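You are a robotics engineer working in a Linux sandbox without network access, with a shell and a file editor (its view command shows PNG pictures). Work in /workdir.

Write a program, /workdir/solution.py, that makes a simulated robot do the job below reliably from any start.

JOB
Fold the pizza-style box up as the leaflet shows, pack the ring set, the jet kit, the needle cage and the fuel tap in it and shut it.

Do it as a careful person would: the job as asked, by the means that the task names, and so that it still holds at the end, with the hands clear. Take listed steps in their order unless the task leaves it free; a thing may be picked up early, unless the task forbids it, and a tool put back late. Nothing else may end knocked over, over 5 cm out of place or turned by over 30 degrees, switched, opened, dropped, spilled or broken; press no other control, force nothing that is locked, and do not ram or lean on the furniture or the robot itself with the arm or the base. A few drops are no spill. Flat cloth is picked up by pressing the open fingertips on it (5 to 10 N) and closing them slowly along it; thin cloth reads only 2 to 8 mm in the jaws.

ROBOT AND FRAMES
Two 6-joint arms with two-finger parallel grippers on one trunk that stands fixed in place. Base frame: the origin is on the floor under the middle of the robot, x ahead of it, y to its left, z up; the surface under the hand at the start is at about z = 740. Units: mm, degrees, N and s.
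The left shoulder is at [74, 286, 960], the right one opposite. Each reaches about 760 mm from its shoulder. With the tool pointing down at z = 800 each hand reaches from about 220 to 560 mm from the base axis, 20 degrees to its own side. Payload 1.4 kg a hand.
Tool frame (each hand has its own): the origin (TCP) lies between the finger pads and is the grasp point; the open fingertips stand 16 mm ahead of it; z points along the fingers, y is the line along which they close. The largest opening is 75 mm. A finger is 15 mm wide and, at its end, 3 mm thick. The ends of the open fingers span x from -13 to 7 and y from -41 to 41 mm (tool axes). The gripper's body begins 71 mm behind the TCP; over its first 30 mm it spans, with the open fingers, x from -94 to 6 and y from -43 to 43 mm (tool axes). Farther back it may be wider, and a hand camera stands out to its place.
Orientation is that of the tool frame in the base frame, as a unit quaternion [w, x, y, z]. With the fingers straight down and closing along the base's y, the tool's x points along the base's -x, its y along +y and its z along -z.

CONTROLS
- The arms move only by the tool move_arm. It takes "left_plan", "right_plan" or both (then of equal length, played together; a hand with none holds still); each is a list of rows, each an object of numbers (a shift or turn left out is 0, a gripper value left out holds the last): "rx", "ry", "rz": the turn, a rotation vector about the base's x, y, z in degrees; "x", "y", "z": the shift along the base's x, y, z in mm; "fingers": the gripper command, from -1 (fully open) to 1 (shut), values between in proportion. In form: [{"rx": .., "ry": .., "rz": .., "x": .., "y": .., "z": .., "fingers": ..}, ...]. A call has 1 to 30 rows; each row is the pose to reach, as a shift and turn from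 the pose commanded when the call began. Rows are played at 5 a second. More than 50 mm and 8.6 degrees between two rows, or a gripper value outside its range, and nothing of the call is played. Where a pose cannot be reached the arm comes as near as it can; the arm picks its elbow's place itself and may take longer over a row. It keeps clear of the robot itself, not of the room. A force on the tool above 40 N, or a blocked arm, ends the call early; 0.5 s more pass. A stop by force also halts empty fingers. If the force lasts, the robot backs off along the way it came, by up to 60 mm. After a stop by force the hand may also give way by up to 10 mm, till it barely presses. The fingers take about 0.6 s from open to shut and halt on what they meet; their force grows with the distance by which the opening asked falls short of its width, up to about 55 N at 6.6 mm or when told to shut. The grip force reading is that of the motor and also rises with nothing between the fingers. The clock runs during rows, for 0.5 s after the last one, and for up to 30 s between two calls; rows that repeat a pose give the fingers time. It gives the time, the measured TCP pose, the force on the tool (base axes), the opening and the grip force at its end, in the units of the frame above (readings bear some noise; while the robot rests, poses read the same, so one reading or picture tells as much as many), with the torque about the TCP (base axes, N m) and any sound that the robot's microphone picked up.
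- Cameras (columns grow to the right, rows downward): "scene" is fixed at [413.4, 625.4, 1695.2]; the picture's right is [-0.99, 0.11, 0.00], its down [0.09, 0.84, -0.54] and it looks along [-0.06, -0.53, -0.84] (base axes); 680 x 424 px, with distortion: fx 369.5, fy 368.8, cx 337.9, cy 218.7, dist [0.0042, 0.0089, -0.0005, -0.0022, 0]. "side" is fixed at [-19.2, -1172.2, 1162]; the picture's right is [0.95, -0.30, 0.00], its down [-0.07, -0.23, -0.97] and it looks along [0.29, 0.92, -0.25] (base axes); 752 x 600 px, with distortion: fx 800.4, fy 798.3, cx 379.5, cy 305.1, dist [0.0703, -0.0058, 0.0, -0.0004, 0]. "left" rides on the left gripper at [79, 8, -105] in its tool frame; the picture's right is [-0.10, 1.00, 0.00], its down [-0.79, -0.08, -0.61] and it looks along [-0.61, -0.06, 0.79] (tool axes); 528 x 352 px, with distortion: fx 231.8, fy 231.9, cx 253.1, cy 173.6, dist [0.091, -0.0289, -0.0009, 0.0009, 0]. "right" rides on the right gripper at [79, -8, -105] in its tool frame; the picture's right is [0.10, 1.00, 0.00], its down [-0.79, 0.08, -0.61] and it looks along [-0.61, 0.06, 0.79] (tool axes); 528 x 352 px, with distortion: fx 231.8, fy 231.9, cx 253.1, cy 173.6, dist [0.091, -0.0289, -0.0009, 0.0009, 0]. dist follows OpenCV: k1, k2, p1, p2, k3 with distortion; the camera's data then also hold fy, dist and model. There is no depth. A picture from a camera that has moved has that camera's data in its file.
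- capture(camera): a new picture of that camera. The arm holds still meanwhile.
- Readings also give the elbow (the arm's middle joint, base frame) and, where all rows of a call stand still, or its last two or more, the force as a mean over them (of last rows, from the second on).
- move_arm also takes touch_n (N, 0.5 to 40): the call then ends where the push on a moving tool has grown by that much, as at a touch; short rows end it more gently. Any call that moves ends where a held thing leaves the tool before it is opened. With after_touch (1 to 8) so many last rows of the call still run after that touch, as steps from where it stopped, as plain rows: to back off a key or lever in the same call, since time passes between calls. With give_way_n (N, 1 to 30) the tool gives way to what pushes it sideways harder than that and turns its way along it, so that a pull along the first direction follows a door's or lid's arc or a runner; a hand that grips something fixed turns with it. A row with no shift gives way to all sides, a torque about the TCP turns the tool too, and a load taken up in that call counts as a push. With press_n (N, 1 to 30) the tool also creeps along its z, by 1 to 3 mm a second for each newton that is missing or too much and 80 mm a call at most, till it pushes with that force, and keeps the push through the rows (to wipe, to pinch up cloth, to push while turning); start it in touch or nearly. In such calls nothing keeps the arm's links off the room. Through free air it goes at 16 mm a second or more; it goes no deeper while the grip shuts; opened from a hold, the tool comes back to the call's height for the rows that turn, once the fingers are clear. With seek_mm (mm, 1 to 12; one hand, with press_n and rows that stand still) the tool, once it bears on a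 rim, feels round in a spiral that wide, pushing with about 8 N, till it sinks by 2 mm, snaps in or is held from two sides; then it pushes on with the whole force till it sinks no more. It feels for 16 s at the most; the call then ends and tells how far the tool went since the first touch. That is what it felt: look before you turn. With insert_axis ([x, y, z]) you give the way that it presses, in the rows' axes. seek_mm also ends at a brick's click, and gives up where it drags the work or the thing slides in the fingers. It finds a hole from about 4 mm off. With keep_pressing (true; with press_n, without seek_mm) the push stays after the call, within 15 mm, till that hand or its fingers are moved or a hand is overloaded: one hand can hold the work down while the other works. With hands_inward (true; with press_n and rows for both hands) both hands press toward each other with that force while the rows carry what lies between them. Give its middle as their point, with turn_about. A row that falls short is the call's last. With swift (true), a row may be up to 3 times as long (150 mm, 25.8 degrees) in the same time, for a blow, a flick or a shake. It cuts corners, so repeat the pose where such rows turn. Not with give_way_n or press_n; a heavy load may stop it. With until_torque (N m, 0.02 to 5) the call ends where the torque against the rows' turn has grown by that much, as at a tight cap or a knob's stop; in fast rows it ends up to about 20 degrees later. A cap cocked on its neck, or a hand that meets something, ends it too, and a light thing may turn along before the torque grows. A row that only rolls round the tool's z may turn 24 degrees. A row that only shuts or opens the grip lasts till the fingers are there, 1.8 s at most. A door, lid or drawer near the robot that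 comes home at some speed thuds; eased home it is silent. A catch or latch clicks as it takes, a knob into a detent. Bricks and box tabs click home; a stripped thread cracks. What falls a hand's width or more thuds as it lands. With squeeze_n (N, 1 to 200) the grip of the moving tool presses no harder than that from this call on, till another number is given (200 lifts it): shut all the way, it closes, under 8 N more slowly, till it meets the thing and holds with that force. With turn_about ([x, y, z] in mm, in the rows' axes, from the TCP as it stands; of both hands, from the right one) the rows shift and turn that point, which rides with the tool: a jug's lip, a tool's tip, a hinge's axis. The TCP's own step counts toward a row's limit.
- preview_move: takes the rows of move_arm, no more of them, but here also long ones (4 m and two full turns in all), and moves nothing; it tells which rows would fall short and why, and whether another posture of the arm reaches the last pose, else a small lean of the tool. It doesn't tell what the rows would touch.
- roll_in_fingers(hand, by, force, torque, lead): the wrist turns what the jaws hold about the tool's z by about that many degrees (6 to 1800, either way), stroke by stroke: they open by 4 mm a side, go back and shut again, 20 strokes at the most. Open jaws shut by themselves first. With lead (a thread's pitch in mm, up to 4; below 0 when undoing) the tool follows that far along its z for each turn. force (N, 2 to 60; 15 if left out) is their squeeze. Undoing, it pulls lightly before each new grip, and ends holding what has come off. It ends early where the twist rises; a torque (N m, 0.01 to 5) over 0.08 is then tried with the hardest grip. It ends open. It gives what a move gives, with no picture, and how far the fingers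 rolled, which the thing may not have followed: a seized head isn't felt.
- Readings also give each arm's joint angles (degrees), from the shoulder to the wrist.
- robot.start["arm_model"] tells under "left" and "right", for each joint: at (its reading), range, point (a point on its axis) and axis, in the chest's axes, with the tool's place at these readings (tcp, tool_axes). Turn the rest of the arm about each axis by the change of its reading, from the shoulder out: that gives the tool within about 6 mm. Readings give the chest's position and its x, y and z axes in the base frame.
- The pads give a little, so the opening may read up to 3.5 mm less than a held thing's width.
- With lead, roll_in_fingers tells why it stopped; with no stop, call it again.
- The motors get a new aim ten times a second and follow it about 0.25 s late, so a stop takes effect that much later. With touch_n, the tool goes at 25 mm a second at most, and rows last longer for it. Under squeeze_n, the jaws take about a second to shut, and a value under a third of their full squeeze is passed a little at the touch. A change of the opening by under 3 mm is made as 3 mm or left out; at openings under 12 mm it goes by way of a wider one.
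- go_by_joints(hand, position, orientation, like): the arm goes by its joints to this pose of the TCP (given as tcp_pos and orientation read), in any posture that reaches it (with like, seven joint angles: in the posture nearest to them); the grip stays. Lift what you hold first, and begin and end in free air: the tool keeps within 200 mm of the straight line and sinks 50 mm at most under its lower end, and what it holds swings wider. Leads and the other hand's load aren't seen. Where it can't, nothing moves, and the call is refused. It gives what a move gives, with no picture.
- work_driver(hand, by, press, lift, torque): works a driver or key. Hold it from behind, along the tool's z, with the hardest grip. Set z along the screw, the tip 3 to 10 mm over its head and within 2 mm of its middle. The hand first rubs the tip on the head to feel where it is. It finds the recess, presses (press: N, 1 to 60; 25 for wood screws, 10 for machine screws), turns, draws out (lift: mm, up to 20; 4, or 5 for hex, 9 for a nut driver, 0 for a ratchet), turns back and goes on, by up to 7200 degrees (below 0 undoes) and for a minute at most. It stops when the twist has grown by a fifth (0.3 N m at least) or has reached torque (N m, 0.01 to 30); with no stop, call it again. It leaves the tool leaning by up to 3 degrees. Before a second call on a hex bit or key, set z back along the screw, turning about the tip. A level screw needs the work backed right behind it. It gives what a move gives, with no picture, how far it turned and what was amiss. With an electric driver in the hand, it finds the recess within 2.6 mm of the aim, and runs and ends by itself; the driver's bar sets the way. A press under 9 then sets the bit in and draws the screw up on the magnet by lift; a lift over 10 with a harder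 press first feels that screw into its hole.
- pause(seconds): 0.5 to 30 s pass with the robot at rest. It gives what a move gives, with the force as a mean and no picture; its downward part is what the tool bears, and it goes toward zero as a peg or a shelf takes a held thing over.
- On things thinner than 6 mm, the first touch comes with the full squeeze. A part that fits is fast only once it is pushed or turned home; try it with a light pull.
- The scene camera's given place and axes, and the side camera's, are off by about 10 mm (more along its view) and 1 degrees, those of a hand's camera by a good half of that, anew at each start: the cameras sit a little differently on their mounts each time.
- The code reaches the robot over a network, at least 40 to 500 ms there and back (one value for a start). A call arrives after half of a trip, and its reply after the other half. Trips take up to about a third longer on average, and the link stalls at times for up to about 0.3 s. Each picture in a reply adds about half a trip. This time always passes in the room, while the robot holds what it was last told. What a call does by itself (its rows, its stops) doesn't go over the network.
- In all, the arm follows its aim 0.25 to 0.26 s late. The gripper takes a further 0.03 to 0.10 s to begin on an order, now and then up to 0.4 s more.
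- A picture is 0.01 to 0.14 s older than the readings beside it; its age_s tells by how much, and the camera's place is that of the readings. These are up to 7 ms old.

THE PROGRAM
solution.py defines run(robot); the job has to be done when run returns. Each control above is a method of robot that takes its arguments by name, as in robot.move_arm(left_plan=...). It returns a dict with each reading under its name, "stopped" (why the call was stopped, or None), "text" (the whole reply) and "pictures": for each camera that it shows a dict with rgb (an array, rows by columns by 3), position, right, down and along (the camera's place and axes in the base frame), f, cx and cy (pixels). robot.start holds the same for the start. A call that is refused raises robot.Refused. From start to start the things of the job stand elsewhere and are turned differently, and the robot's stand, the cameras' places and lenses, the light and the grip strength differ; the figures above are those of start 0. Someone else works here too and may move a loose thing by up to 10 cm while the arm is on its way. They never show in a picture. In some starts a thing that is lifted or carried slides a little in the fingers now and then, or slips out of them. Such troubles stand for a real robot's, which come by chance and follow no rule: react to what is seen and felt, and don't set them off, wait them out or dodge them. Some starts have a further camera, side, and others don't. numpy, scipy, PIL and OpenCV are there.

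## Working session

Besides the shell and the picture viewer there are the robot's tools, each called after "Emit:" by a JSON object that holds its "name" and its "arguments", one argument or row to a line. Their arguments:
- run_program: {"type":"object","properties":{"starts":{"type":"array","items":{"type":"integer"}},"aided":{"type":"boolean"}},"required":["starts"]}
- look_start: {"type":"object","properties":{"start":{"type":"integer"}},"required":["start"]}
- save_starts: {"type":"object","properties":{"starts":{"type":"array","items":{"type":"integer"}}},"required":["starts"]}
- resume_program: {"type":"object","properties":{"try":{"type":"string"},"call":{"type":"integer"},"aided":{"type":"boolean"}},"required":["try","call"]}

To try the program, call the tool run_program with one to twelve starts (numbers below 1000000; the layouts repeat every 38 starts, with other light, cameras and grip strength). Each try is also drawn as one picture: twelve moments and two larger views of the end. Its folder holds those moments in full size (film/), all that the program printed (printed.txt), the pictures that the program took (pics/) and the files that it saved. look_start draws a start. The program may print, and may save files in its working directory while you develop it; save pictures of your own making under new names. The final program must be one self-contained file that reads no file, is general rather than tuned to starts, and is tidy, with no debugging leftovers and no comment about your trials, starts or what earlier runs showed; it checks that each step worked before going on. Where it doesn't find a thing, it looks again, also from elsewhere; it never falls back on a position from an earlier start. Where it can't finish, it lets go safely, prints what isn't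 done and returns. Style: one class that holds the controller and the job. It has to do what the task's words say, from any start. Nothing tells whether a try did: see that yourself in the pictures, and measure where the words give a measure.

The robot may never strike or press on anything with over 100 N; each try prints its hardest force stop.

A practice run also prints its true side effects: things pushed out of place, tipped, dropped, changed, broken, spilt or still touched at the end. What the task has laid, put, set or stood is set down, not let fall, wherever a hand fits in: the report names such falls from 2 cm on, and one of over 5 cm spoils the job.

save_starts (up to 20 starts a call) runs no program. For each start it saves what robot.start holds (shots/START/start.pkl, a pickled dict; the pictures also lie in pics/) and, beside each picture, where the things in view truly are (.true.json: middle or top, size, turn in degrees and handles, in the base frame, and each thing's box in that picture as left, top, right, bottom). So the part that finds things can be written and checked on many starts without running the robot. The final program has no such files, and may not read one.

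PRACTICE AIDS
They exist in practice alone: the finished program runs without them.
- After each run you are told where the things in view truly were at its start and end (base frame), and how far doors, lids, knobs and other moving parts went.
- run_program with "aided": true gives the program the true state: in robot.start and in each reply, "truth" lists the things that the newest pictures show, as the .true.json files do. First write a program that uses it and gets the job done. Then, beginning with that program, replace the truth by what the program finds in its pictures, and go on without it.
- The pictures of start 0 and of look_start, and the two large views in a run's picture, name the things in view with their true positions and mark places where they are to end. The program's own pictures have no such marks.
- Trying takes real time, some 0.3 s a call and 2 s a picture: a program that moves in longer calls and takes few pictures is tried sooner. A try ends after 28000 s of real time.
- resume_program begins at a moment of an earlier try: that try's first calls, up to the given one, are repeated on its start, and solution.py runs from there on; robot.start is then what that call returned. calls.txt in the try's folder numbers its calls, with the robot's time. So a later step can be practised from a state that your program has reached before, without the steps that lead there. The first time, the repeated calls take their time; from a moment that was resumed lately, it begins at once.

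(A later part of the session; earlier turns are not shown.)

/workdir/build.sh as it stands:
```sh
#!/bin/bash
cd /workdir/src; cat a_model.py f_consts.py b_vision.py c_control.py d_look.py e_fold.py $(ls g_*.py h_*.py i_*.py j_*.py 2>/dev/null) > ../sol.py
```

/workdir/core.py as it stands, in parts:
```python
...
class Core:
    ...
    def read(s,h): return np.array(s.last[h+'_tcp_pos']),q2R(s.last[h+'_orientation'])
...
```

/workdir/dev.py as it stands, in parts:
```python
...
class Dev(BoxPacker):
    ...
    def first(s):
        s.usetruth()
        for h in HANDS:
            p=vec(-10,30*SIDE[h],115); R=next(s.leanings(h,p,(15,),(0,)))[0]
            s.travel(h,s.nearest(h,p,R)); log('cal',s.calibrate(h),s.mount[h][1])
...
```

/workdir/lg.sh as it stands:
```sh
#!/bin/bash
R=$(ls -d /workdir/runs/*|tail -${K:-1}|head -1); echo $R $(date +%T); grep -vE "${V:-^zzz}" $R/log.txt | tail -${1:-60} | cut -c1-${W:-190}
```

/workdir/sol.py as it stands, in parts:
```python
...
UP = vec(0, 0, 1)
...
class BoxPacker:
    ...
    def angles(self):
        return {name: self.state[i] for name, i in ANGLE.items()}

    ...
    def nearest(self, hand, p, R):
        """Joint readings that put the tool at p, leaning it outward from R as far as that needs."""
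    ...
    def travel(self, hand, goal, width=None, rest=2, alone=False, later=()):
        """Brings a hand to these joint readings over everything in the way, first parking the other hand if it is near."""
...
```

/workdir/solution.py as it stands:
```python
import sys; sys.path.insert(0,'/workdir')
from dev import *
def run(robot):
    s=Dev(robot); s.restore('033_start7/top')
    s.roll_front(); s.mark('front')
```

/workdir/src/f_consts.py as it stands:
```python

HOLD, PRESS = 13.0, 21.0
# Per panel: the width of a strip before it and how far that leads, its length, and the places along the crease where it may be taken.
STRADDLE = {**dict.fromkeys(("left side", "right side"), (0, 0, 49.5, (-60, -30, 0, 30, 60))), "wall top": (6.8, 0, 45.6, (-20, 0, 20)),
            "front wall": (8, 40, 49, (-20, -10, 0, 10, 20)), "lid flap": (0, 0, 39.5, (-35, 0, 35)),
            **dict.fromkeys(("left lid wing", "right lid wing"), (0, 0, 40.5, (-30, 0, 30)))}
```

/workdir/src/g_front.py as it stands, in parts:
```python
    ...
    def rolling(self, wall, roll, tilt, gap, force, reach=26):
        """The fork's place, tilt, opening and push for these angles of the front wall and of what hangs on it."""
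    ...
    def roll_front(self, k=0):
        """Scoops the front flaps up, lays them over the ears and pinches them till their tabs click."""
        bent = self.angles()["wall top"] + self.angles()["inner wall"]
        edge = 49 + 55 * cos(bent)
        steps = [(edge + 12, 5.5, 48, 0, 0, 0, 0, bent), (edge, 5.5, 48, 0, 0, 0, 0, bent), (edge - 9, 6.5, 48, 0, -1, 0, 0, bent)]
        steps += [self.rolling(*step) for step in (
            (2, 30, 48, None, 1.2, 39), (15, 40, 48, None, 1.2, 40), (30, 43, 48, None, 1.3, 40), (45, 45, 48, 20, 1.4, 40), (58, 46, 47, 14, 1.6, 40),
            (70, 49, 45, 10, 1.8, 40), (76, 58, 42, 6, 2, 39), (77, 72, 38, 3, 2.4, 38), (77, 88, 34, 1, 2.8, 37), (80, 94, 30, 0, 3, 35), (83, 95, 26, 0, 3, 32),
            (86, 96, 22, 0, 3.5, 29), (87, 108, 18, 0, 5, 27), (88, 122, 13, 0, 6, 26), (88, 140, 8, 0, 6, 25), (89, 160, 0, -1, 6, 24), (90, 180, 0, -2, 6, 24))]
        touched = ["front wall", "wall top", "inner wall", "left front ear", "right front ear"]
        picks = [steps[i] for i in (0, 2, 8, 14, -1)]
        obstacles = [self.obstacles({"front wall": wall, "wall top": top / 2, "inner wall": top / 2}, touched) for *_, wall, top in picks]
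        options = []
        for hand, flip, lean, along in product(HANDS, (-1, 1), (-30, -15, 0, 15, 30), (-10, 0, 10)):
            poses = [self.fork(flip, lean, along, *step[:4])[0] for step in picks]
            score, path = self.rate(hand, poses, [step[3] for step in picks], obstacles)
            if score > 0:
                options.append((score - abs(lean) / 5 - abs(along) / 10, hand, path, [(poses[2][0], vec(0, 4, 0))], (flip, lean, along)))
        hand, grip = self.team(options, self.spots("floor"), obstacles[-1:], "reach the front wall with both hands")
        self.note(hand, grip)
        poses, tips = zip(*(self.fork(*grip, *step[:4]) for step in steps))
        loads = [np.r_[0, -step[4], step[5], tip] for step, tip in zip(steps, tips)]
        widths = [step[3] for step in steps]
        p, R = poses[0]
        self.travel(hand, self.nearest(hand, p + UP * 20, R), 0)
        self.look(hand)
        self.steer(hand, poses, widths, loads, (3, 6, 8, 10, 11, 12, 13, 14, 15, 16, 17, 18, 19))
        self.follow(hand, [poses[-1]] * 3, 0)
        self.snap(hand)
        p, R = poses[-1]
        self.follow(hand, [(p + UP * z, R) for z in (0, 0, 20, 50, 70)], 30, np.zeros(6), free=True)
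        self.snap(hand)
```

```bash
cd /workdir
python3 - <<'E'
s=open('src/g_front.py').read()
a=s.index("        bent = self.angles()"); b=s.index("        touched = [")
s=s[:a]+'''        wall, bent = self.angles()["front wall"], self.angles()["wall top"] + self.angles()["inner wall"]
        steps = [self.rolling(wall - 8, bent - 10, 45, 14, 0, 37)]
        for share in np.linspace(0, 1, 8):
            steps.append(self.rolling(wall + (86 - wall) * share, *(np.interp(share, (0, 0.6, 1), values) for values in (
                (bent, 92, 94), (45, 34, 24), (10, 0, 0), (0.5, 2, 2.5), (37, 35, 30)))))
        steps += [self.rolling(*step) for step in ((87, 106, 19, 0, 4, 28), (88, 122, 13, 0, 5, 26), (88, 140, 8, 0, 6, 25), (89, 160, 0, -1, 6, 24), (90, 180, 0, -2, 6, 24))]
'''+s[b:]
s=s.replace("for i in (0, 2, 8, 14, -1)]","for i in (0, 2, 5, 8, -1)]").replace("(3, 6, 8, 10, 11, 12, 13, 14, 15, 16, 17, 18, 19)","(1, 3, 5, 7, 8, 9, 10, 11, 12, 13)")
s=s.replace("self.travel(hand, self.nearest(hand, p + UP * 20, R), 0)","self.travel(hand, self.nearest(hand, p - R[:, 2] * 25, R), widths[0])")
open('src/g_front.py','w').write(s)
E
./build.sh; sed -i "s#033_start7/top#044_start7/front#; s#s.roll_front()#s.usetruth(); s.roll_front()#" solution.py; python3 sim.py 7 2>&1 | grep -E "choose|strokes|rror|Unf"
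```

```text
strokes [0, 0]
    log('  strokes',[sum(o[1]==h for o in options) for h in HANDS]); return super().team(options,*a)
    hand, pose, plan, *_ = self.choose(pairs, what)
  File "/workdir/dev.py", line 55, in choose
    o=super().choose(options,what); log('  choose',what,len(options),round(max(x[0] for x in options),1),*[np.round(x[0]) if isinstance(x,tuple) and np.ndim(x[0])==1 else round(x) if isinstance(x,float) else x for x in o if isinstance(x,(str,float,int)) or isinstance(x,tuple) and np.ndim(x[0])==1]); return o
  File "/workdir/sol.py", line 719, in choose
    raise Unfinished(what)
sol.Unfinished: reach the front wall with both hands
```

Emit:
{"name": "resume_program", "arguments": {
  "try": "044_start7",
  "call": 126,
  "aided": true
}}

```text
start 7: the program ran to its end; ended at 371 s after 17 calls; force stops 0; side effects: po box back is still touched; picture: runs/045_start7/film.png
truly, at the start (base frame, mm): pizza-style box middle [380.0, 66.0, 741.0], turned 10.0 degrees; ring set middle [274.0, -379.0, 749.0], turned 7.0 degrees; pizza-style box inside top [379.0, 67.0, 743.0], turned 10.0 degrees; jet kit middle [302.0, -273.0, 750.0], turned 102.0 degrees; needle cage middle [389.0, -245.0, 750.0], turned -100.0 degrees; fuel tap middle [463.0, -367.0, 750.0], turned -101.0 degrees; pizza-style box left side middle [270.0, 47.0, 741.0], turned to 0.0 degrees (shut 90.0, open 0.0); pizza-style box left front ear middle [289.0, -69.0, 741.0], turned to -0.0 degrees (shut 90.0, open 0.0); pizza-style box front wall middle [399.0, -49.0, 741.0], turned to -0.0 degrees (shut 90.0, open 0.0); pizza-style box wall top middle [403.0, -77.0, 741.0], turned to -0.0 degrees (shut 90.0, open 0.0); pizza-style box inner wall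 middle [408.0, -104.0, 741.0], turned to 0.0 degrees (shut 90.0, open 0.0); pizza-style box left back ear middle [251.0, 161.0, 741.0], turned to 0.0 degrees (shut 90.0, open 0.0); pizza-style box back wall middle [360.0, 180.0, 741.0], turned to -0.0 degrees (shut 90.0, open 0.0); pizza-style box right side middle [489.0, 84.0, 741.0], turned to 0.0 degrees (shut 90.0, open 0.0); pizza-style box right front ear middle [508.0, -32.0, 741.0], turned to -0.0 degrees (shut 90.0, open 0.0); pizza-style box right back ear middle [470.0, 198.0, 741.0], turned to 0.0 degrees (shut 90.0, open 0.0)
truly, at the end (base frame, mm): pizza-style box middle [405.0, -13.0, 741.0], turned 11.0 degrees; ring set middle [274.0, -379.0, 749.0], turned 7.0 degrees; pizza-style box inside top [404.0, -11.0, 743.0], turned 11.0 degrees; jet kit middle [302.0, -273.0, 750.0], turned 102.0 degrees; needle cage middle [389.0, -246.0, 750.0], turned -99.0 degrees; fuel tap middle [463.0, -367.0, 750.0], turned -101.0 degrees; pizza-style box back wall middle [383.0, 102.0, 741.0], turned to -0.0 degrees (shut 90.0, open 0.0); pizza-style box inner wall middle [423.0, -111.0, 798.0], turned to 64.7 degrees (shut 90.0, open 0.0); pizza-style box wall top middle [427.0, -132.0, 784.0], turned to 35.1 degrees (shut 90.0, open 0.0); pizza-style box front wall middle [425.0, -117.0, 761.0], turned to 52.6 degrees (shut 90.0, open 0.0); pizza-style box left back ear middle [294.0, 84.0, 766.0], turned to 0.3 degrees (shut 90.0, open 0.0); pizza-style box right back ear middle [473.0, 118.0, 765.0], turned to -3.3 degrees (shut 90.0, open 0.0); pizza-style box left front ear middle [360.0, -113.0, 771.0], turned to 86.1 degrees (shut 90.0, open 0.0); pizza-style box right front ear middle [482.0, -88.0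, 771.0], turned to 88.8 degrees (shut 90.0, open 0.0); pizza-style box lid middle [362.0, 211.0, 742.0], turned to 0.3 degrees (shut 90.0, open 0.0); pizza-style box left side middle [315.0, -30.0, 766.0], turned to 79.3 degrees (shut 90.0, open 0.0)
truly, parts that move: pizza-style box left side turns from 90 (shut) to 0 (open) degrees: 0 at the start, 0 to 88.1 on the way, 79.3 at the end; pizza-style box left front ear turns from 90 (shut) to 0 (open) degrees: -0 at the start, -0 to 109.9 on the way, 86.1 at the end; pizza-style box front wall turns from 90 (shut) to 0 (open) degrees: -0 at the start, -0.2 to 93.5 on the way, 52.6 at the end; pizza-style box wall top turns from 90 (shut) to 0 (open) degrees: -0 at the start, -0 to 63.9 on the way, 35.1 at the end; pizza-style box inner wall turns from 90 (shut) to 0 (open) degrees: 0 at the start, 0 to 116.4 on the way, 64.7 at the end; pizza-style box left back ear turns from 90 (shut) to 0 (open) degrees: 0 at the start, 0 to 0.3 on the way, 0.3 at the end; pizza-style box back wall turns from 90 (shut) to 0 (open) degrees: -0 at the start, -0 to 2.6 on the way, -0 at the end; pizza-style box right side turns from 90 (shut) to 0 (open) degrees: 0 at the start, 0 to 76 on the way, 76 at the end
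```

```bash
cd /workdir && V=strokes ./lg.sh 19
```

```text
/workdir/runs/045_start7 09:47:42
start 09:46:23
choose reach the front wall with both hands 11 40.0 right 74 6
right (1, 0, 0)
127 352s travel r:[-1 -178 84] e[-2.2 -4.2 -7.3] a[0 0 0] F[1 0 3] w44/0 D4 | 405 -13 11
128 look right 97/149 d [2.3 -3.4 1.2] boxerr [-0.1 0.1 -0.5] | 405 -13 11
129 353s roll_front r:[-5 -155 68] e[-5.6 1.1 -5.9] a[0 1 0] F[8 -2 -3] w44/0 D17 | 405 -13 11
130 355s roll_front r:[3 -126 76] e[-1.7 1.6 -2.7] a[1 0 0] F[8 -3 -2] w44/0 D8 | 405 -13 11 FW=64 WT=31
131 356s roll_front r:[2 -106 70] e[-0.6 1.8 -2.3] a[1 0 0] F[7 -1 -1] w44/0 D3 | 405 -13 11 FW=75 WT=40 IW=38
132 358s roll_front r:[3 -93 66] e[1 1.4 -0.5] a[1 -1 0] F[3 -2 -1] w44/1 D10 | 405 -13 11 LFE=94 FW=85 WT=44 IW=42
133 359s roll_front r:[2 -89 66] e[1.9 0.1 2 ] a[1 -1 0] F[-1 -1 0] w41/1 D2 | 405 -13 11 LFE=97 RFE=93 FW=86 IW=44
134 360s roll_front r:[2 -84 62] e[2.9 0.4 1.6] a[1 -1 0] F[-3 -2 5] w41/1 D18 | 405 -13 11 LS=82 LFE=104 RFE=100 FW=92 IW=49
135 361s roll_front r:[2 -82 62] e[3.8 1.4 6.9] a[2 0 0] F[-4 -3 9] w37/1 D29 | 405 -13 11 IW=52
136 363s roll_front r:[2 -81 61] e[4.5 2.6 15 ] a[2 -1 -1] F[-5 -3 14] w33/7 D40 | 405 -13 11 LS=84 LFE=101 RFE=98 WT=37 IW=68
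137 364s roll_front r:[-2 -84 29] e[1.9 2.1 -8.7] a[0 0 0] F[-2 -1 6] w26/2 D18 | 405 -13 11 LS=87 LFE=89 RFE=89 FW=88 WT=62 IW=96
138 366s roll_front r:[-4 -85 35] e[-1.6 0.9 -12.7] a[0 -1 0] F[-6 -3 -2] w16/3 D6 | 405 -12 11 t3 WT=63 IW=107 BW=2
139 367s roll_front r:[-4 -88 39] e[-5 0.6 -13.3] a[-1 0 0] F[-11 0 -2] w9/15 D9 | 405 -12 11 t3 FW=90 IW=116
140 368s roll_front r:[-3 -88 29] e[-3.8 -1 -14 ] a[-1 0 0] F[-7 -1 2] w8/57 D11 | 405 -13 11 BW=0
142 371s roll_front r:[1 -84 112] e[0 3.1 -0.7] a[1 0 0] F[-1 1 -3] w30/0 D16 | 405 -13 11 LS=79 LFE=86 FW=53 WT=35 IW=65
MARK front call 143 09:47:06
```

```bash
cd /workdir && ls && wc -l src/*.py dev.py && cat build.sh && cat solution.py
```

```text
__pycache__
build.sh
core.py
dev.py
geo0.py
lg.sh
lib.py
mont.py
pics
rect0.py
rect1.py
runs
shots
show.sh
sim.py
sol.py
solution.py
src
start0
t_ekf.py
t_env.py
t_fing.py
t_fing2.py
t_fit.py
t_give.py
t_id.py
t_id2.py
t_id3.py
t_id4.py
t_id5.py
t_prev.py
t_prev2.py
t_reach.py
t_str.py
v
vis.py
  216 src/a_model.py
  124 src/b_vision.py
  260 src/c_control.py
  106 src/d_look.py
  332 src/e_fold.py
    6 src/f_consts.py
   50 src/g_front.py
   73 dev.py
 1167 total
#!/bin/bash
cd /workdir/src; cat a_model.py f_consts.py b_vision.py c_control.py d_look.py e_fold.py $(ls g_*.py h_*.py i_*.py j_*.py 2>/dev/null) > ../sol.py
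import sys; sys.path.insert(0,'/workdir')
from dev import *
def run(robot):
    s=Dev(robot); s.restore('044_start7/front')
    s.usetruth(); s.roll_front(); s.mark('front')
```

```bash
cd /workdir && cat src/a_model.py src/f_consts.py src/b_vision.py
```

```text
"""Folds a pizza-style box from its flat blank, packs four small parts in it and shuts it.

Lengths are in mm, angles in degrees, forces in N. The box frame has its origin on the table under
the middle of the box's floor, X to the box's right, Y toward its lid and Z up.
"""
from itertools import product

import cv2
import numpy as np
from scipy.spatial.distance import cdist
from scipy.spatial.transform import Rotation


def vec(*values):
    return np.array(values, float)


def unit(v):
    return v / np.linalg.norm(v, axis=-1, keepdims=True)


def sin(a):
    return np.sin(np.radians(a))


def cos(a):
    return np.cos(np.radians(a))


def atan(y, x):
    return np.degrees(np.arctan2(y, x))


def rx(a):
    return np.array([[1, 0, 0], [0, cos(a), -sin(a)], [0, sin(a), cos(a)]])


def ry(a):
    return np.array([[cos(a), 0, sin(a)], [0, 1, 0], [-sin(a), 0, cos(a)]])


def rz(a):
    return np.array([[cos(a), -sin(a), 0], [sin(a), cos(a), 0], [0, 0, 1]])


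def turn(v):
    """The matrix of a rotation vector."""
    return Rotation.from_rotvec(v, degrees=True).as_matrix()


def turn_of(R):
    return Rotation.from_matrix(R).as_rotvec(degrees=True)


# ---------------------------------------------------------------- the robot

TABLE = 740.0
UP = vec(0, 0, 1)
DOWN = np.diag([-1.0, 1.0, -1.0])
HANDS = ("left", "right")
SIDE = {"left": 1, "right": -1}
OTHER = {"left": "right", "right": "left"}
UPPER_ARM, FOREARM, FOREARM_BEND, WRIST, TOOL = 264.0, 252.3, 13.77, 73.7, vec(44.4, 0, 166.6)
LIMITS = np.array([[-148, 173], [-88, 118], [2, 175], [-88, 88], [2, 178], [-118, 118]], float)
FRICTION = vec(0.38, 0.45, 0.85, 0.9, 0.77, 0.76)   # how far each joint trails its command, unloaded
SAG = vec(0, -0.12, -0.18, -0.12, 0, 0)
SLACK = vec(0.165, 0.08, 0, 0, 0, 0)                # how far each link trails its joint's reading
STIFFNESS = vec(62, 62, 62, 10, 10, 6)              # N m / rad
CROSSBAR = vec(-75, -420, 770), vec(170, 420, 835)
OPEN, TIP = 75.0, 16.3

# A finger in slices: tool z, least tool x, thickness. Its face at tool x = 6 is flat.
FINGER = np.array([(16.3, -4.6, 3), (10, -11, 4), (-4, -22, 6), (-20, -34, 11.5), (-40, -58, 20), (-62, -94, 24)])
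HOUSING = np.array([[(-94, -45, -101), (6, 45, -71)], [(62, -30, -135), (102, 30, -95)], [(-76, -32, -175), (-12, 32, -101)],
                    [(6, -15, -135), (62, 15, -105)]], float)
BALLS = np.array([(0, 0, 0, 12), (-15, 30, -45, 30), (-15, -30, -45, 30), (-62, 0, -80, 48), (-20, 0, -85, 45),
                  (85, 0, -112, 30), (35, 0, -125, 20), (-44, 0, -130, 38), (-44, 0, -167, 42)], float)


def forward(hand, q):
    """The tool's place and axes, and each joint's place and axis."""
    s = SIDE[hand]
    foot, R = vec(60, 300 * s, 960), rz(-s * q[0])
    shoulder, level = foot + 20 * R[:, 0], R[:, 1]
    elbow = shoulder + UPPER_ARM * (R @ ry(q[1]))[:, 2]
    wrist = elbow + FOREARM * (R @ ry(q[1] + q[2] - FOREARM_BEND))[:, 2]
    R = R @ ry(q[1] + q[2] + q[3])
    knuckle, across = wrist + WRIST * R[:, 2], -s * R[:, 0]
    R = R @ rx(s * (90 - q[4])) @ rz(-s * q[5])
    return (knuckle + R @ TOOL, R, np.array([foot, shoulder, elbow, wrist, knuckle, knuckle]),
            np.array([-s * UP, level, level, level, across, -s * R[:, 2]]))


def inverse(hand, p, R):
    """The joint angles for a tool pose, and the room that they leave to the joints' ends."""
    s = SIDE[hand]
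    d = p - R @ TOOL - vec(60, 300 * s, 960)
    yaw = atan(d[1], d[0])
    M = rz(-yaw) @ R
    swing, pitch = -atan(M[1, 2], np.hypot(M[0, 2], M[2, 2])), atan(M[0, 2], M[2, 2]) % 360
    M = (ry(pitch) @ rx(swing)).T @ M
    a, b = np.hypot(d[0], d[1]) - 20 - WRIST * sin(pitch), d[2] - WRIST * cos(pitch)
    bend = np.degrees(np.arccos(np.clip((a * a + b * b - UPPER_ARM ** 2 - FOREARM ** 2) / (2 * UPPER_ARM * FOREARM), -1, 1)))
    q2, q3 = atan(a, b) - atan(FOREARM * sin(bend), UPPER_ARM + FOREARM * cos(bend)), bend + FOREARM_BEND
    q = vec(-s * yaw, q2, q3, pitch - q2 - q3, 90 - s * swing, -s * atan(M[1, 0], M[0, 0]))
    stretch = (bend - 20) / 2 - max(0, np.hypot(a, b) - UPPER_ARM - FOREARM)
    return q, min((q - LIMITS[:, 0]).min(), (LIMITS[:, 1] - q).min(), stretch)


def hand_points(width):
    """Points on the hand's surface in the tool frame; the first eight are the fingertips' corners."""
    pts = [(x, s * (width / 2 + t), z) for z, least, thick in FINGER for s in (-1, 1)
           for x, t in ((6, 0), (6, thick), (least, 0), (least, min(thick, 8)))]
    return np.array(pts + [corner for block in HOUSING for corner in product(*block.T)])


def fingertip(R, way, width=0.0, finger=0, deep=False):
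    """The corner of the fingertips (of finger -1 or 1; if deep, of their last 20 mm) that lies farthest along a way."""
    corners = hand_points(width)[{-1: slice(0, 4), 0: slice(0, 24 if deep else 8), 1: slice(4, 8)}[finger]]
    reach = corners @ R.T @ way
    weight = np.exp(2 * (reach - reach.max()))
    return weight @ corners / weight.sum()


def balls(hand, q):
    """Centres and radii of balls that cover the hand and the forearm."""
    p, R, joints, _ = forward(hand, q)
    return np.vstack([BALLS[:, :3] @ R.T + p, np.linspace(joints[3], joints[2], 6)]), np.r_[BALLS[:, 3], [40] * 6]


def gap_between(a, b):
    return (np.linalg.norm(a[0][:, None] - b[0], axis=2) - a[1][:, None] - b[1]).min()


def box_distance(points, low, high):
    """Signed distance of points from an upright block."""
    d = np.maximum(low - points, points - high)
    return np.linalg.norm(np.maximum(d, 0), axis=-1) + np.minimum(d.max(-1), 0)


def hand_distance(points, width):
    """About how far points in the tool frame lie from the hand's surface."""
    x, y, z = points[:, 0], abs(points[:, 1]) - width / 2, points[:, 2]
    least, thick = (np.interp(-z, -FINGER[:, 0], FINGER[:, i]) for i in (1, 2))
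    thick = thick - np.maximum(thick - 8, 0) * np.clip((6 - x) / (6 - least), 0, 1)
    fingers = np.max([x - 6, (least - x) * 0.7, -y, y - thick, z - TIP, -71 - z], 0)
    return np.minimum(fingers, box_distance(points[:, None], HOUSING[:, 0], HOUSING[:, 1]).min(1))


# ---------------------------------------------------------------- the blank

def mirrored(outline):
    return [(-x, y) for x, y in outline[::-1]]


def symmetric(half):
    return half + mirrored(half)


CARD = 3.0
WALL = [(86.5, -88.3), (136, -88.3), (136, 88.3), (86.5, 88.3)]
FRONT_EAR = [(89.3, -88.3), (89.3, -146.7), (123, -146.7), (133.5, -128), (133.5, -88.3)]
BACK_EAR = [(89.3, 88.3), (133.5, 88.3), (133.5, 124), (123, 143), (89.3, 143)]
WING = [(82, 144), (91, 146.7), (100, 153), (110, 166), (122.5, 188), (122.5, 288.5), (82, 305)]
SLOT = [(29, -86.8), (66, -86.8), (66, -82.6), (29, -82.6)]
SLOTS = SLOT, mirrored(SLOT)
# name: the panel that it hangs on, the middle and the axis of its crease, its outline when flat
PANELS = {
    "floor": (None, (0, 0), (1, 0), symmetric([(86.5, -91.6), (86.5, 91.6)])),
    "left side": ("floor", (-86.5, 0), (0, 1), mirrored(WALL)),
    "right side": ("floor", (86.5, 0), (0, -1), WALL),
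    "left front ear": ("left side", (-111.4, -88.3), (-1, 0), mirrored(FRONT_EAR)),
    "right front ear": ("right side", (111.4, -88.3), (-1, 0), FRONT_EAR),
    "left back ear": ("left side", (-111.4, 88.3), (1, 0), mirrored(BACK_EAR)),
    "right back ear": ("right side", (111.4, 88.3), (1, 0), BACK_EAR),
    "front wall": ("floor", (0, -91.6), (-1, 0), symmetric([(88, -140.6), (88, -91.6)])),
    "wall top": ("front wall", (0, -140.6), (-1, 0), symmetric([(84, -147.4), (84, -140.6)])),
    "inner wall": ("wall top", (0, -147.4), (-1, 0),
                   symmetric([(30.5, -193), (32, -195.8), (63, -195.8), (64.5, -193), (81, -193), (84, -147.4)])),
    "back wall": ("floor", (0, 91.6), (1, 0), symmetric([(88, 91.6), (88, 140.5)])),
    "lid": ("back wall", (0, 140.5), (1, 0), symmetric([(82, 140.5), (82, 313)])),
    "left lid wing": ("lid", (-82, 238), (0, 1), mirrored(WING)),
    "right lid wing": ("lid", (82, 238), (0, -1), WING),
    "lid flap": ("lid", (0, 313), (1, 0), symmetric([(78, 313), (66, 352.5)])),
}
NAMES = list(PANELS)
CREASES = NAMES[1:]
OUTLINES = [np.array(panel[3], float) for panel in PANELS.values()]
LOW = np.array([(*outline.min(0), 0) for outline in OUTLINES])
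HIGH = np.array([(*outline.max(0), CARD) for outline in OUTLINES])


def frames(angles):
    """Each panel's axes and shift in the box frame, for these angles of the creases."""
    axes, shifts = [np.eye(3)], [np.zeros(3)]
    for name, R in zip(CREASES, turn([vec(*PANELS[name][2], 0) * angles.get(name, 0) for name in CREASES])):
        c, i = vec(*PANELS[name][1], CARD / 2), NAMES.index(PANELS[name][0])
        axes.append(axes[i] @ R)
        shifts.append(shifts[i] + axes[i] @ (c - R @ c))
    return np.array(axes), np.array(shifts)


def crease(name, angles):
    """A crease's middle, its axis, the way that its panel lies when flat and the way that it rises."""
    parent, middle, axis, _ = PANELS[name]
    R, shift = (part[NAMES.index(parent)] for part in frames(angles))
    along, up = R @ vec(*axis, 0), R[:, 2]
    return R @ vec(*middle, CARD / 2) + shift, along, np.cross(up, along), up


def lineage(name):
    return [name] + lineage(PANELS[name][0]) if name in CREASES else []


CARRIED_BY = np.array([[c in lineage(name) for c in CREASES] for name in NAMES])


HOLD, PRESS = 13.0, 21.0
# Per panel: the width of a strip before it and how far that leads, its length, and the places along the crease where it may be taken.
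STRADDLE = {**dict.fromkeys(("left side", "right side"), (0, 0, 49.5, (-60, -30, 0, 30, 60))), "wall top": (6.8, 0, 45.6, (-20, 0, 20)),
            "front wall": (8, 40, 49, (-20, -10, 0, 10, 20)), "lid flap": (0, 0, 39.5, (-35, 0, 35)),
            **dict.fromkeys(("left lid wing", "right lid wing"), (0, 0, 40.5, (-30, 0, 30)))}

# ---------------------------------------------------------------- pictures

CAMERA_AXES = {h: turn(turn_of(np.array([[-0.098 * s, 0.995, 0], [-0.786, -0.077 * s, -0.613], [-0.61, -0.06 * s, 0.79]]).T))
               for h, s in SIDE.items()}
FINGER_OUTLINE = np.array([(6, 23, -48.5), (6, 20, -40), (6, 15.8, -30.4), (6, 10.7, -18.3), (6, 7.8, -11), (6, 6.1, -3.2),
                           (6, 3, 15.5), (6, 0, 16.3), (-4.6, 0, 16.3), (-11, 0, 10.2), (-22, 0, -3.8), (-33, 0, -22)])


def project(pic, points, R, c):
    """Pixels of points for a camera with the axes R at c."""
    local = (points - c) @ R
    x, y = (local[..., i] / np.maximum(local[..., 2], 1e-3) for i in (0, 1))
    k1, k2, p1, p2, _ = pic["dist"]
    r2 = np.minimum(x * x + y * y, 2.6)
    g = 1 + k1 * r2 + k2 * r2 * r2
    return np.stack([(x * g + 2 * p1 * x * y + p2 * (r2 + 2 * x * x)) * pic["f"] + pic["cx"],
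                     (y * g + p1 * (r2 + 2 * y * y) + 2 * p2 * x * y) * pic["fy"] + pic["cy"]], -1)


def sample(image, pixels):
    flat = pixels.reshape(len(pixels), -1, 2).astype(np.float32)
    values = cv2.remap(image, flat[..., 0], flat[..., 1], cv2.INTER_LINEAR, borderMode=cv2.BORDER_REPLICATE)
    return values.reshape(*pixels.shape[:-1], *image.shape[2:])


def peaks(values, at, span):
    """Place and height of each row's best peak, with a liking for the middle."""
    rows, best = np.arange(len(values)), np.argmax(values * np.exp(-0.5 * (at / span) ** 2), 1)
    j = np.clip(best, 1, len(at) - 2)
    a, b, c = values[rows, j - 1], values[rows, j], values[rows, j + 1]
    shift = np.clip(0.5 * (a - c) / np.minimum(a - 2 * b + c, -1e-6), -1, 1)
    return at[j] + (at[1] - at[0]) * shift, np.where((j == best) & (b >= a) & (b >= c), b, 0)


def inside(outline, points):
    a, b = np.asarray(outline, float), np.roll(outline, -1, 0)
    x, y = points[:, :1], points[:, 1:2]
    with np.errstate(all="ignore"):
        crossed = x < a[:, 0] + (y - a[:, 1]) * (b[:, 0] - a[:, 0]) / (b[:, 1] - a[:, 1])
    return (((a[:, 1] > y) != (b[:, 1] > y)) & crossed).sum(1) % 2 == 1


def cast(axes, shifts, c, points):
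    """The first panel (or -1) on each ray from c, and its distance as a share of the point's."""
    share, hit = np.full(len(points), np.inf), np.full(len(points), -1)
    for i, (R, shift) in enumerate(zip(axes, shifts)):
        eye, ray = (c - shift) @ R, (points - c) @ R
        with np.errstate(all="ignore"):
            s = (CARD * (eye[2] > CARD / 2) - eye[2]) / ray[:, 2]
            at = eye[:2] + ray[:, :2] * s[:, None]
            near = np.flatnonzero((s > 0) & (s < share) & (at > LOW[i, :2]).all(1) & (at < HIGH[i, :2]).all(1))
        near = near[inside(OUTLINES[i], at[near])]
        for slot in SLOTS if i == 0 else ():
            near = near[~inside(slot, at[near])]
        share[near], hit[near] = s[near], i
    return hit, share


def edge_samples():
    """Points along the blank's cut edges and creases: panel, place, direction, whether on a crease."""
    rows = []
    for i, outline in [*enumerate(OUTLINES), *((0, np.array(slot[::-1], float)) for slot in SLOTS)]:
        for a, b in zip(outline, np.roll(outline, -1, 0)):
            length = np.linalg.norm(b - a)
            n = int((length - 2) / 5)
            rows += [(i, *(a + unit(b - a) * (1.5 + (k + 0.5) / n * (length - 3))), *unit(b - a), 0) for k in range(n)]
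    for name in CREASES:
        _, middle, axis, outline = PANELS[name]
        ends = [(vec(*p) - middle) @ axis for p in outline if abs((vec(*p) - middle) @ (-axis[1], axis[0])) < 0.1]
        if name not in ("wall top", "inner wall"):
            rows += [(NAMES.index(name), *(middle + vec(*axis) * s), *axis, 1) for s in np.arange(min(ends) + 7, max(ends) - 6, 9)]
    rows = np.array(rows)
    return rows[:, 0].astype(int), rows[:, 1:3], rows[:, 3:5], rows[:, 5] > 0


EDGE_PANEL, EDGE_AT, EDGE_WAY, EDGE_IS_CREASE = edge_samples()


def camera_mount(pic, hand, width):
    """A hand camera's axes and place in the tool frame, from the fingers' outline, and the share that fits."""
    light = cv2.GaussianBlur(np.log(pic["rgb"].astype(np.float32).max(2) + 20), (0, 0), 0.7)
    rows = []
    for s in (-1, 1):
        outline = FINGER_OUTLINE[2:-1] * (1, s, 1) + (0, s * width / 2, 0)
        for a, b in zip(outline, outline[1:]):
            n = max(3, int(np.linalg.norm(b - a) / 2))
            rows += [(*(a + (b - a) * (k + 0.5) / n), *unit(b - a), s) for k in range(n)]
    points, ways, signs = np.split(np.array(rows), [3, 6], 1)

    def pose(x):
        return turn(x[3:]) @ CAMERA_AXES[hand], vec(79, 8 * SIDE[hand], -105) + x[:3]

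    def seen(x):
        u = project(pic, points, *pose(x))
        return u, unit(project(pic, points + ways, *pose(x)) - u)[:, ::-1] * (-1, 1) * signs

    grid = [np.r_[CAMERA_AXES[hand] @ d, 0, 0, 0] for d in product(*[np.arange(-12, 13, step) for step in (1.5, 1.5, 4)])]
    u, normal = np.array([project(pic, points, *pose(x)) for x in grid]), seen(np.zeros(6))[1]
    x = grid[np.argmax(np.minimum(sample(light, u + 2 * normal) - sample(light, u - 2 * normal), 0.4).sum(1))]
    prior = np.diag(vec(6, 6, 6, 0.3, 0.3, 0.3) ** -2)
    for span in (4, 3, 2):
        (u, normal), at = seen(x), np.arange(-span - 1, span + 1.1, 0.5)
        profile = np.exp(sample(light, u[:, None] + normal[:, None] * at[:, None]))
        offset, height = peaks(profile[:, 4:] - profile[:, :-4], at[2:-2], span)
        found = u + normal * offset[:, None]
        for _ in range(3):
            miss, *nudged = (((project(pic, points, *pose(x + e)) - found) * normal).sum(1)[height > 6]
                             for e in np.vstack([np.zeros(6), np.eye(6) * 0.05]))
            J, weight = (np.array(nudged) - miss).T / 0.05, 2 / (1 + (miss / 0.7) ** 2)
            x = x - np.linalg.solve(J.T @ (J * weight[:, None]) + prior, J.T @ (weight * miss) + prior @ x)
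    return pose(x), (abs(miss) < 0.8).sum() / len(points)


def own_hand_mask(pic, mount, width):
    """Where a hand camera sees its own fingers and gripper."""
    mask = np.zeros(pic["rgb"].shape[:2], np.uint8)
    shapes = [np.vstack([(6, 24, -70), FINGER_OUTLINE, (-58, 0, -40), (6, 0, -70)]) * (1, s, 1) + (0, s * width / 2, 0) for s in (-1, 1)]
    shapes.append(np.array([(6, s * y, z) for s in (-1, 1) for y, z in ((66, -66), (66, -85), (60, -100))[::s]]))
    for shape in shapes:
        cv2.fillPoly(mask, [project(pic, shape, *mount).astype(np.int32)], 1)
    mask[315:, 60:470] = 1
    return cv2.dilate(mask, np.ones((7, 7), np.uint8))
```

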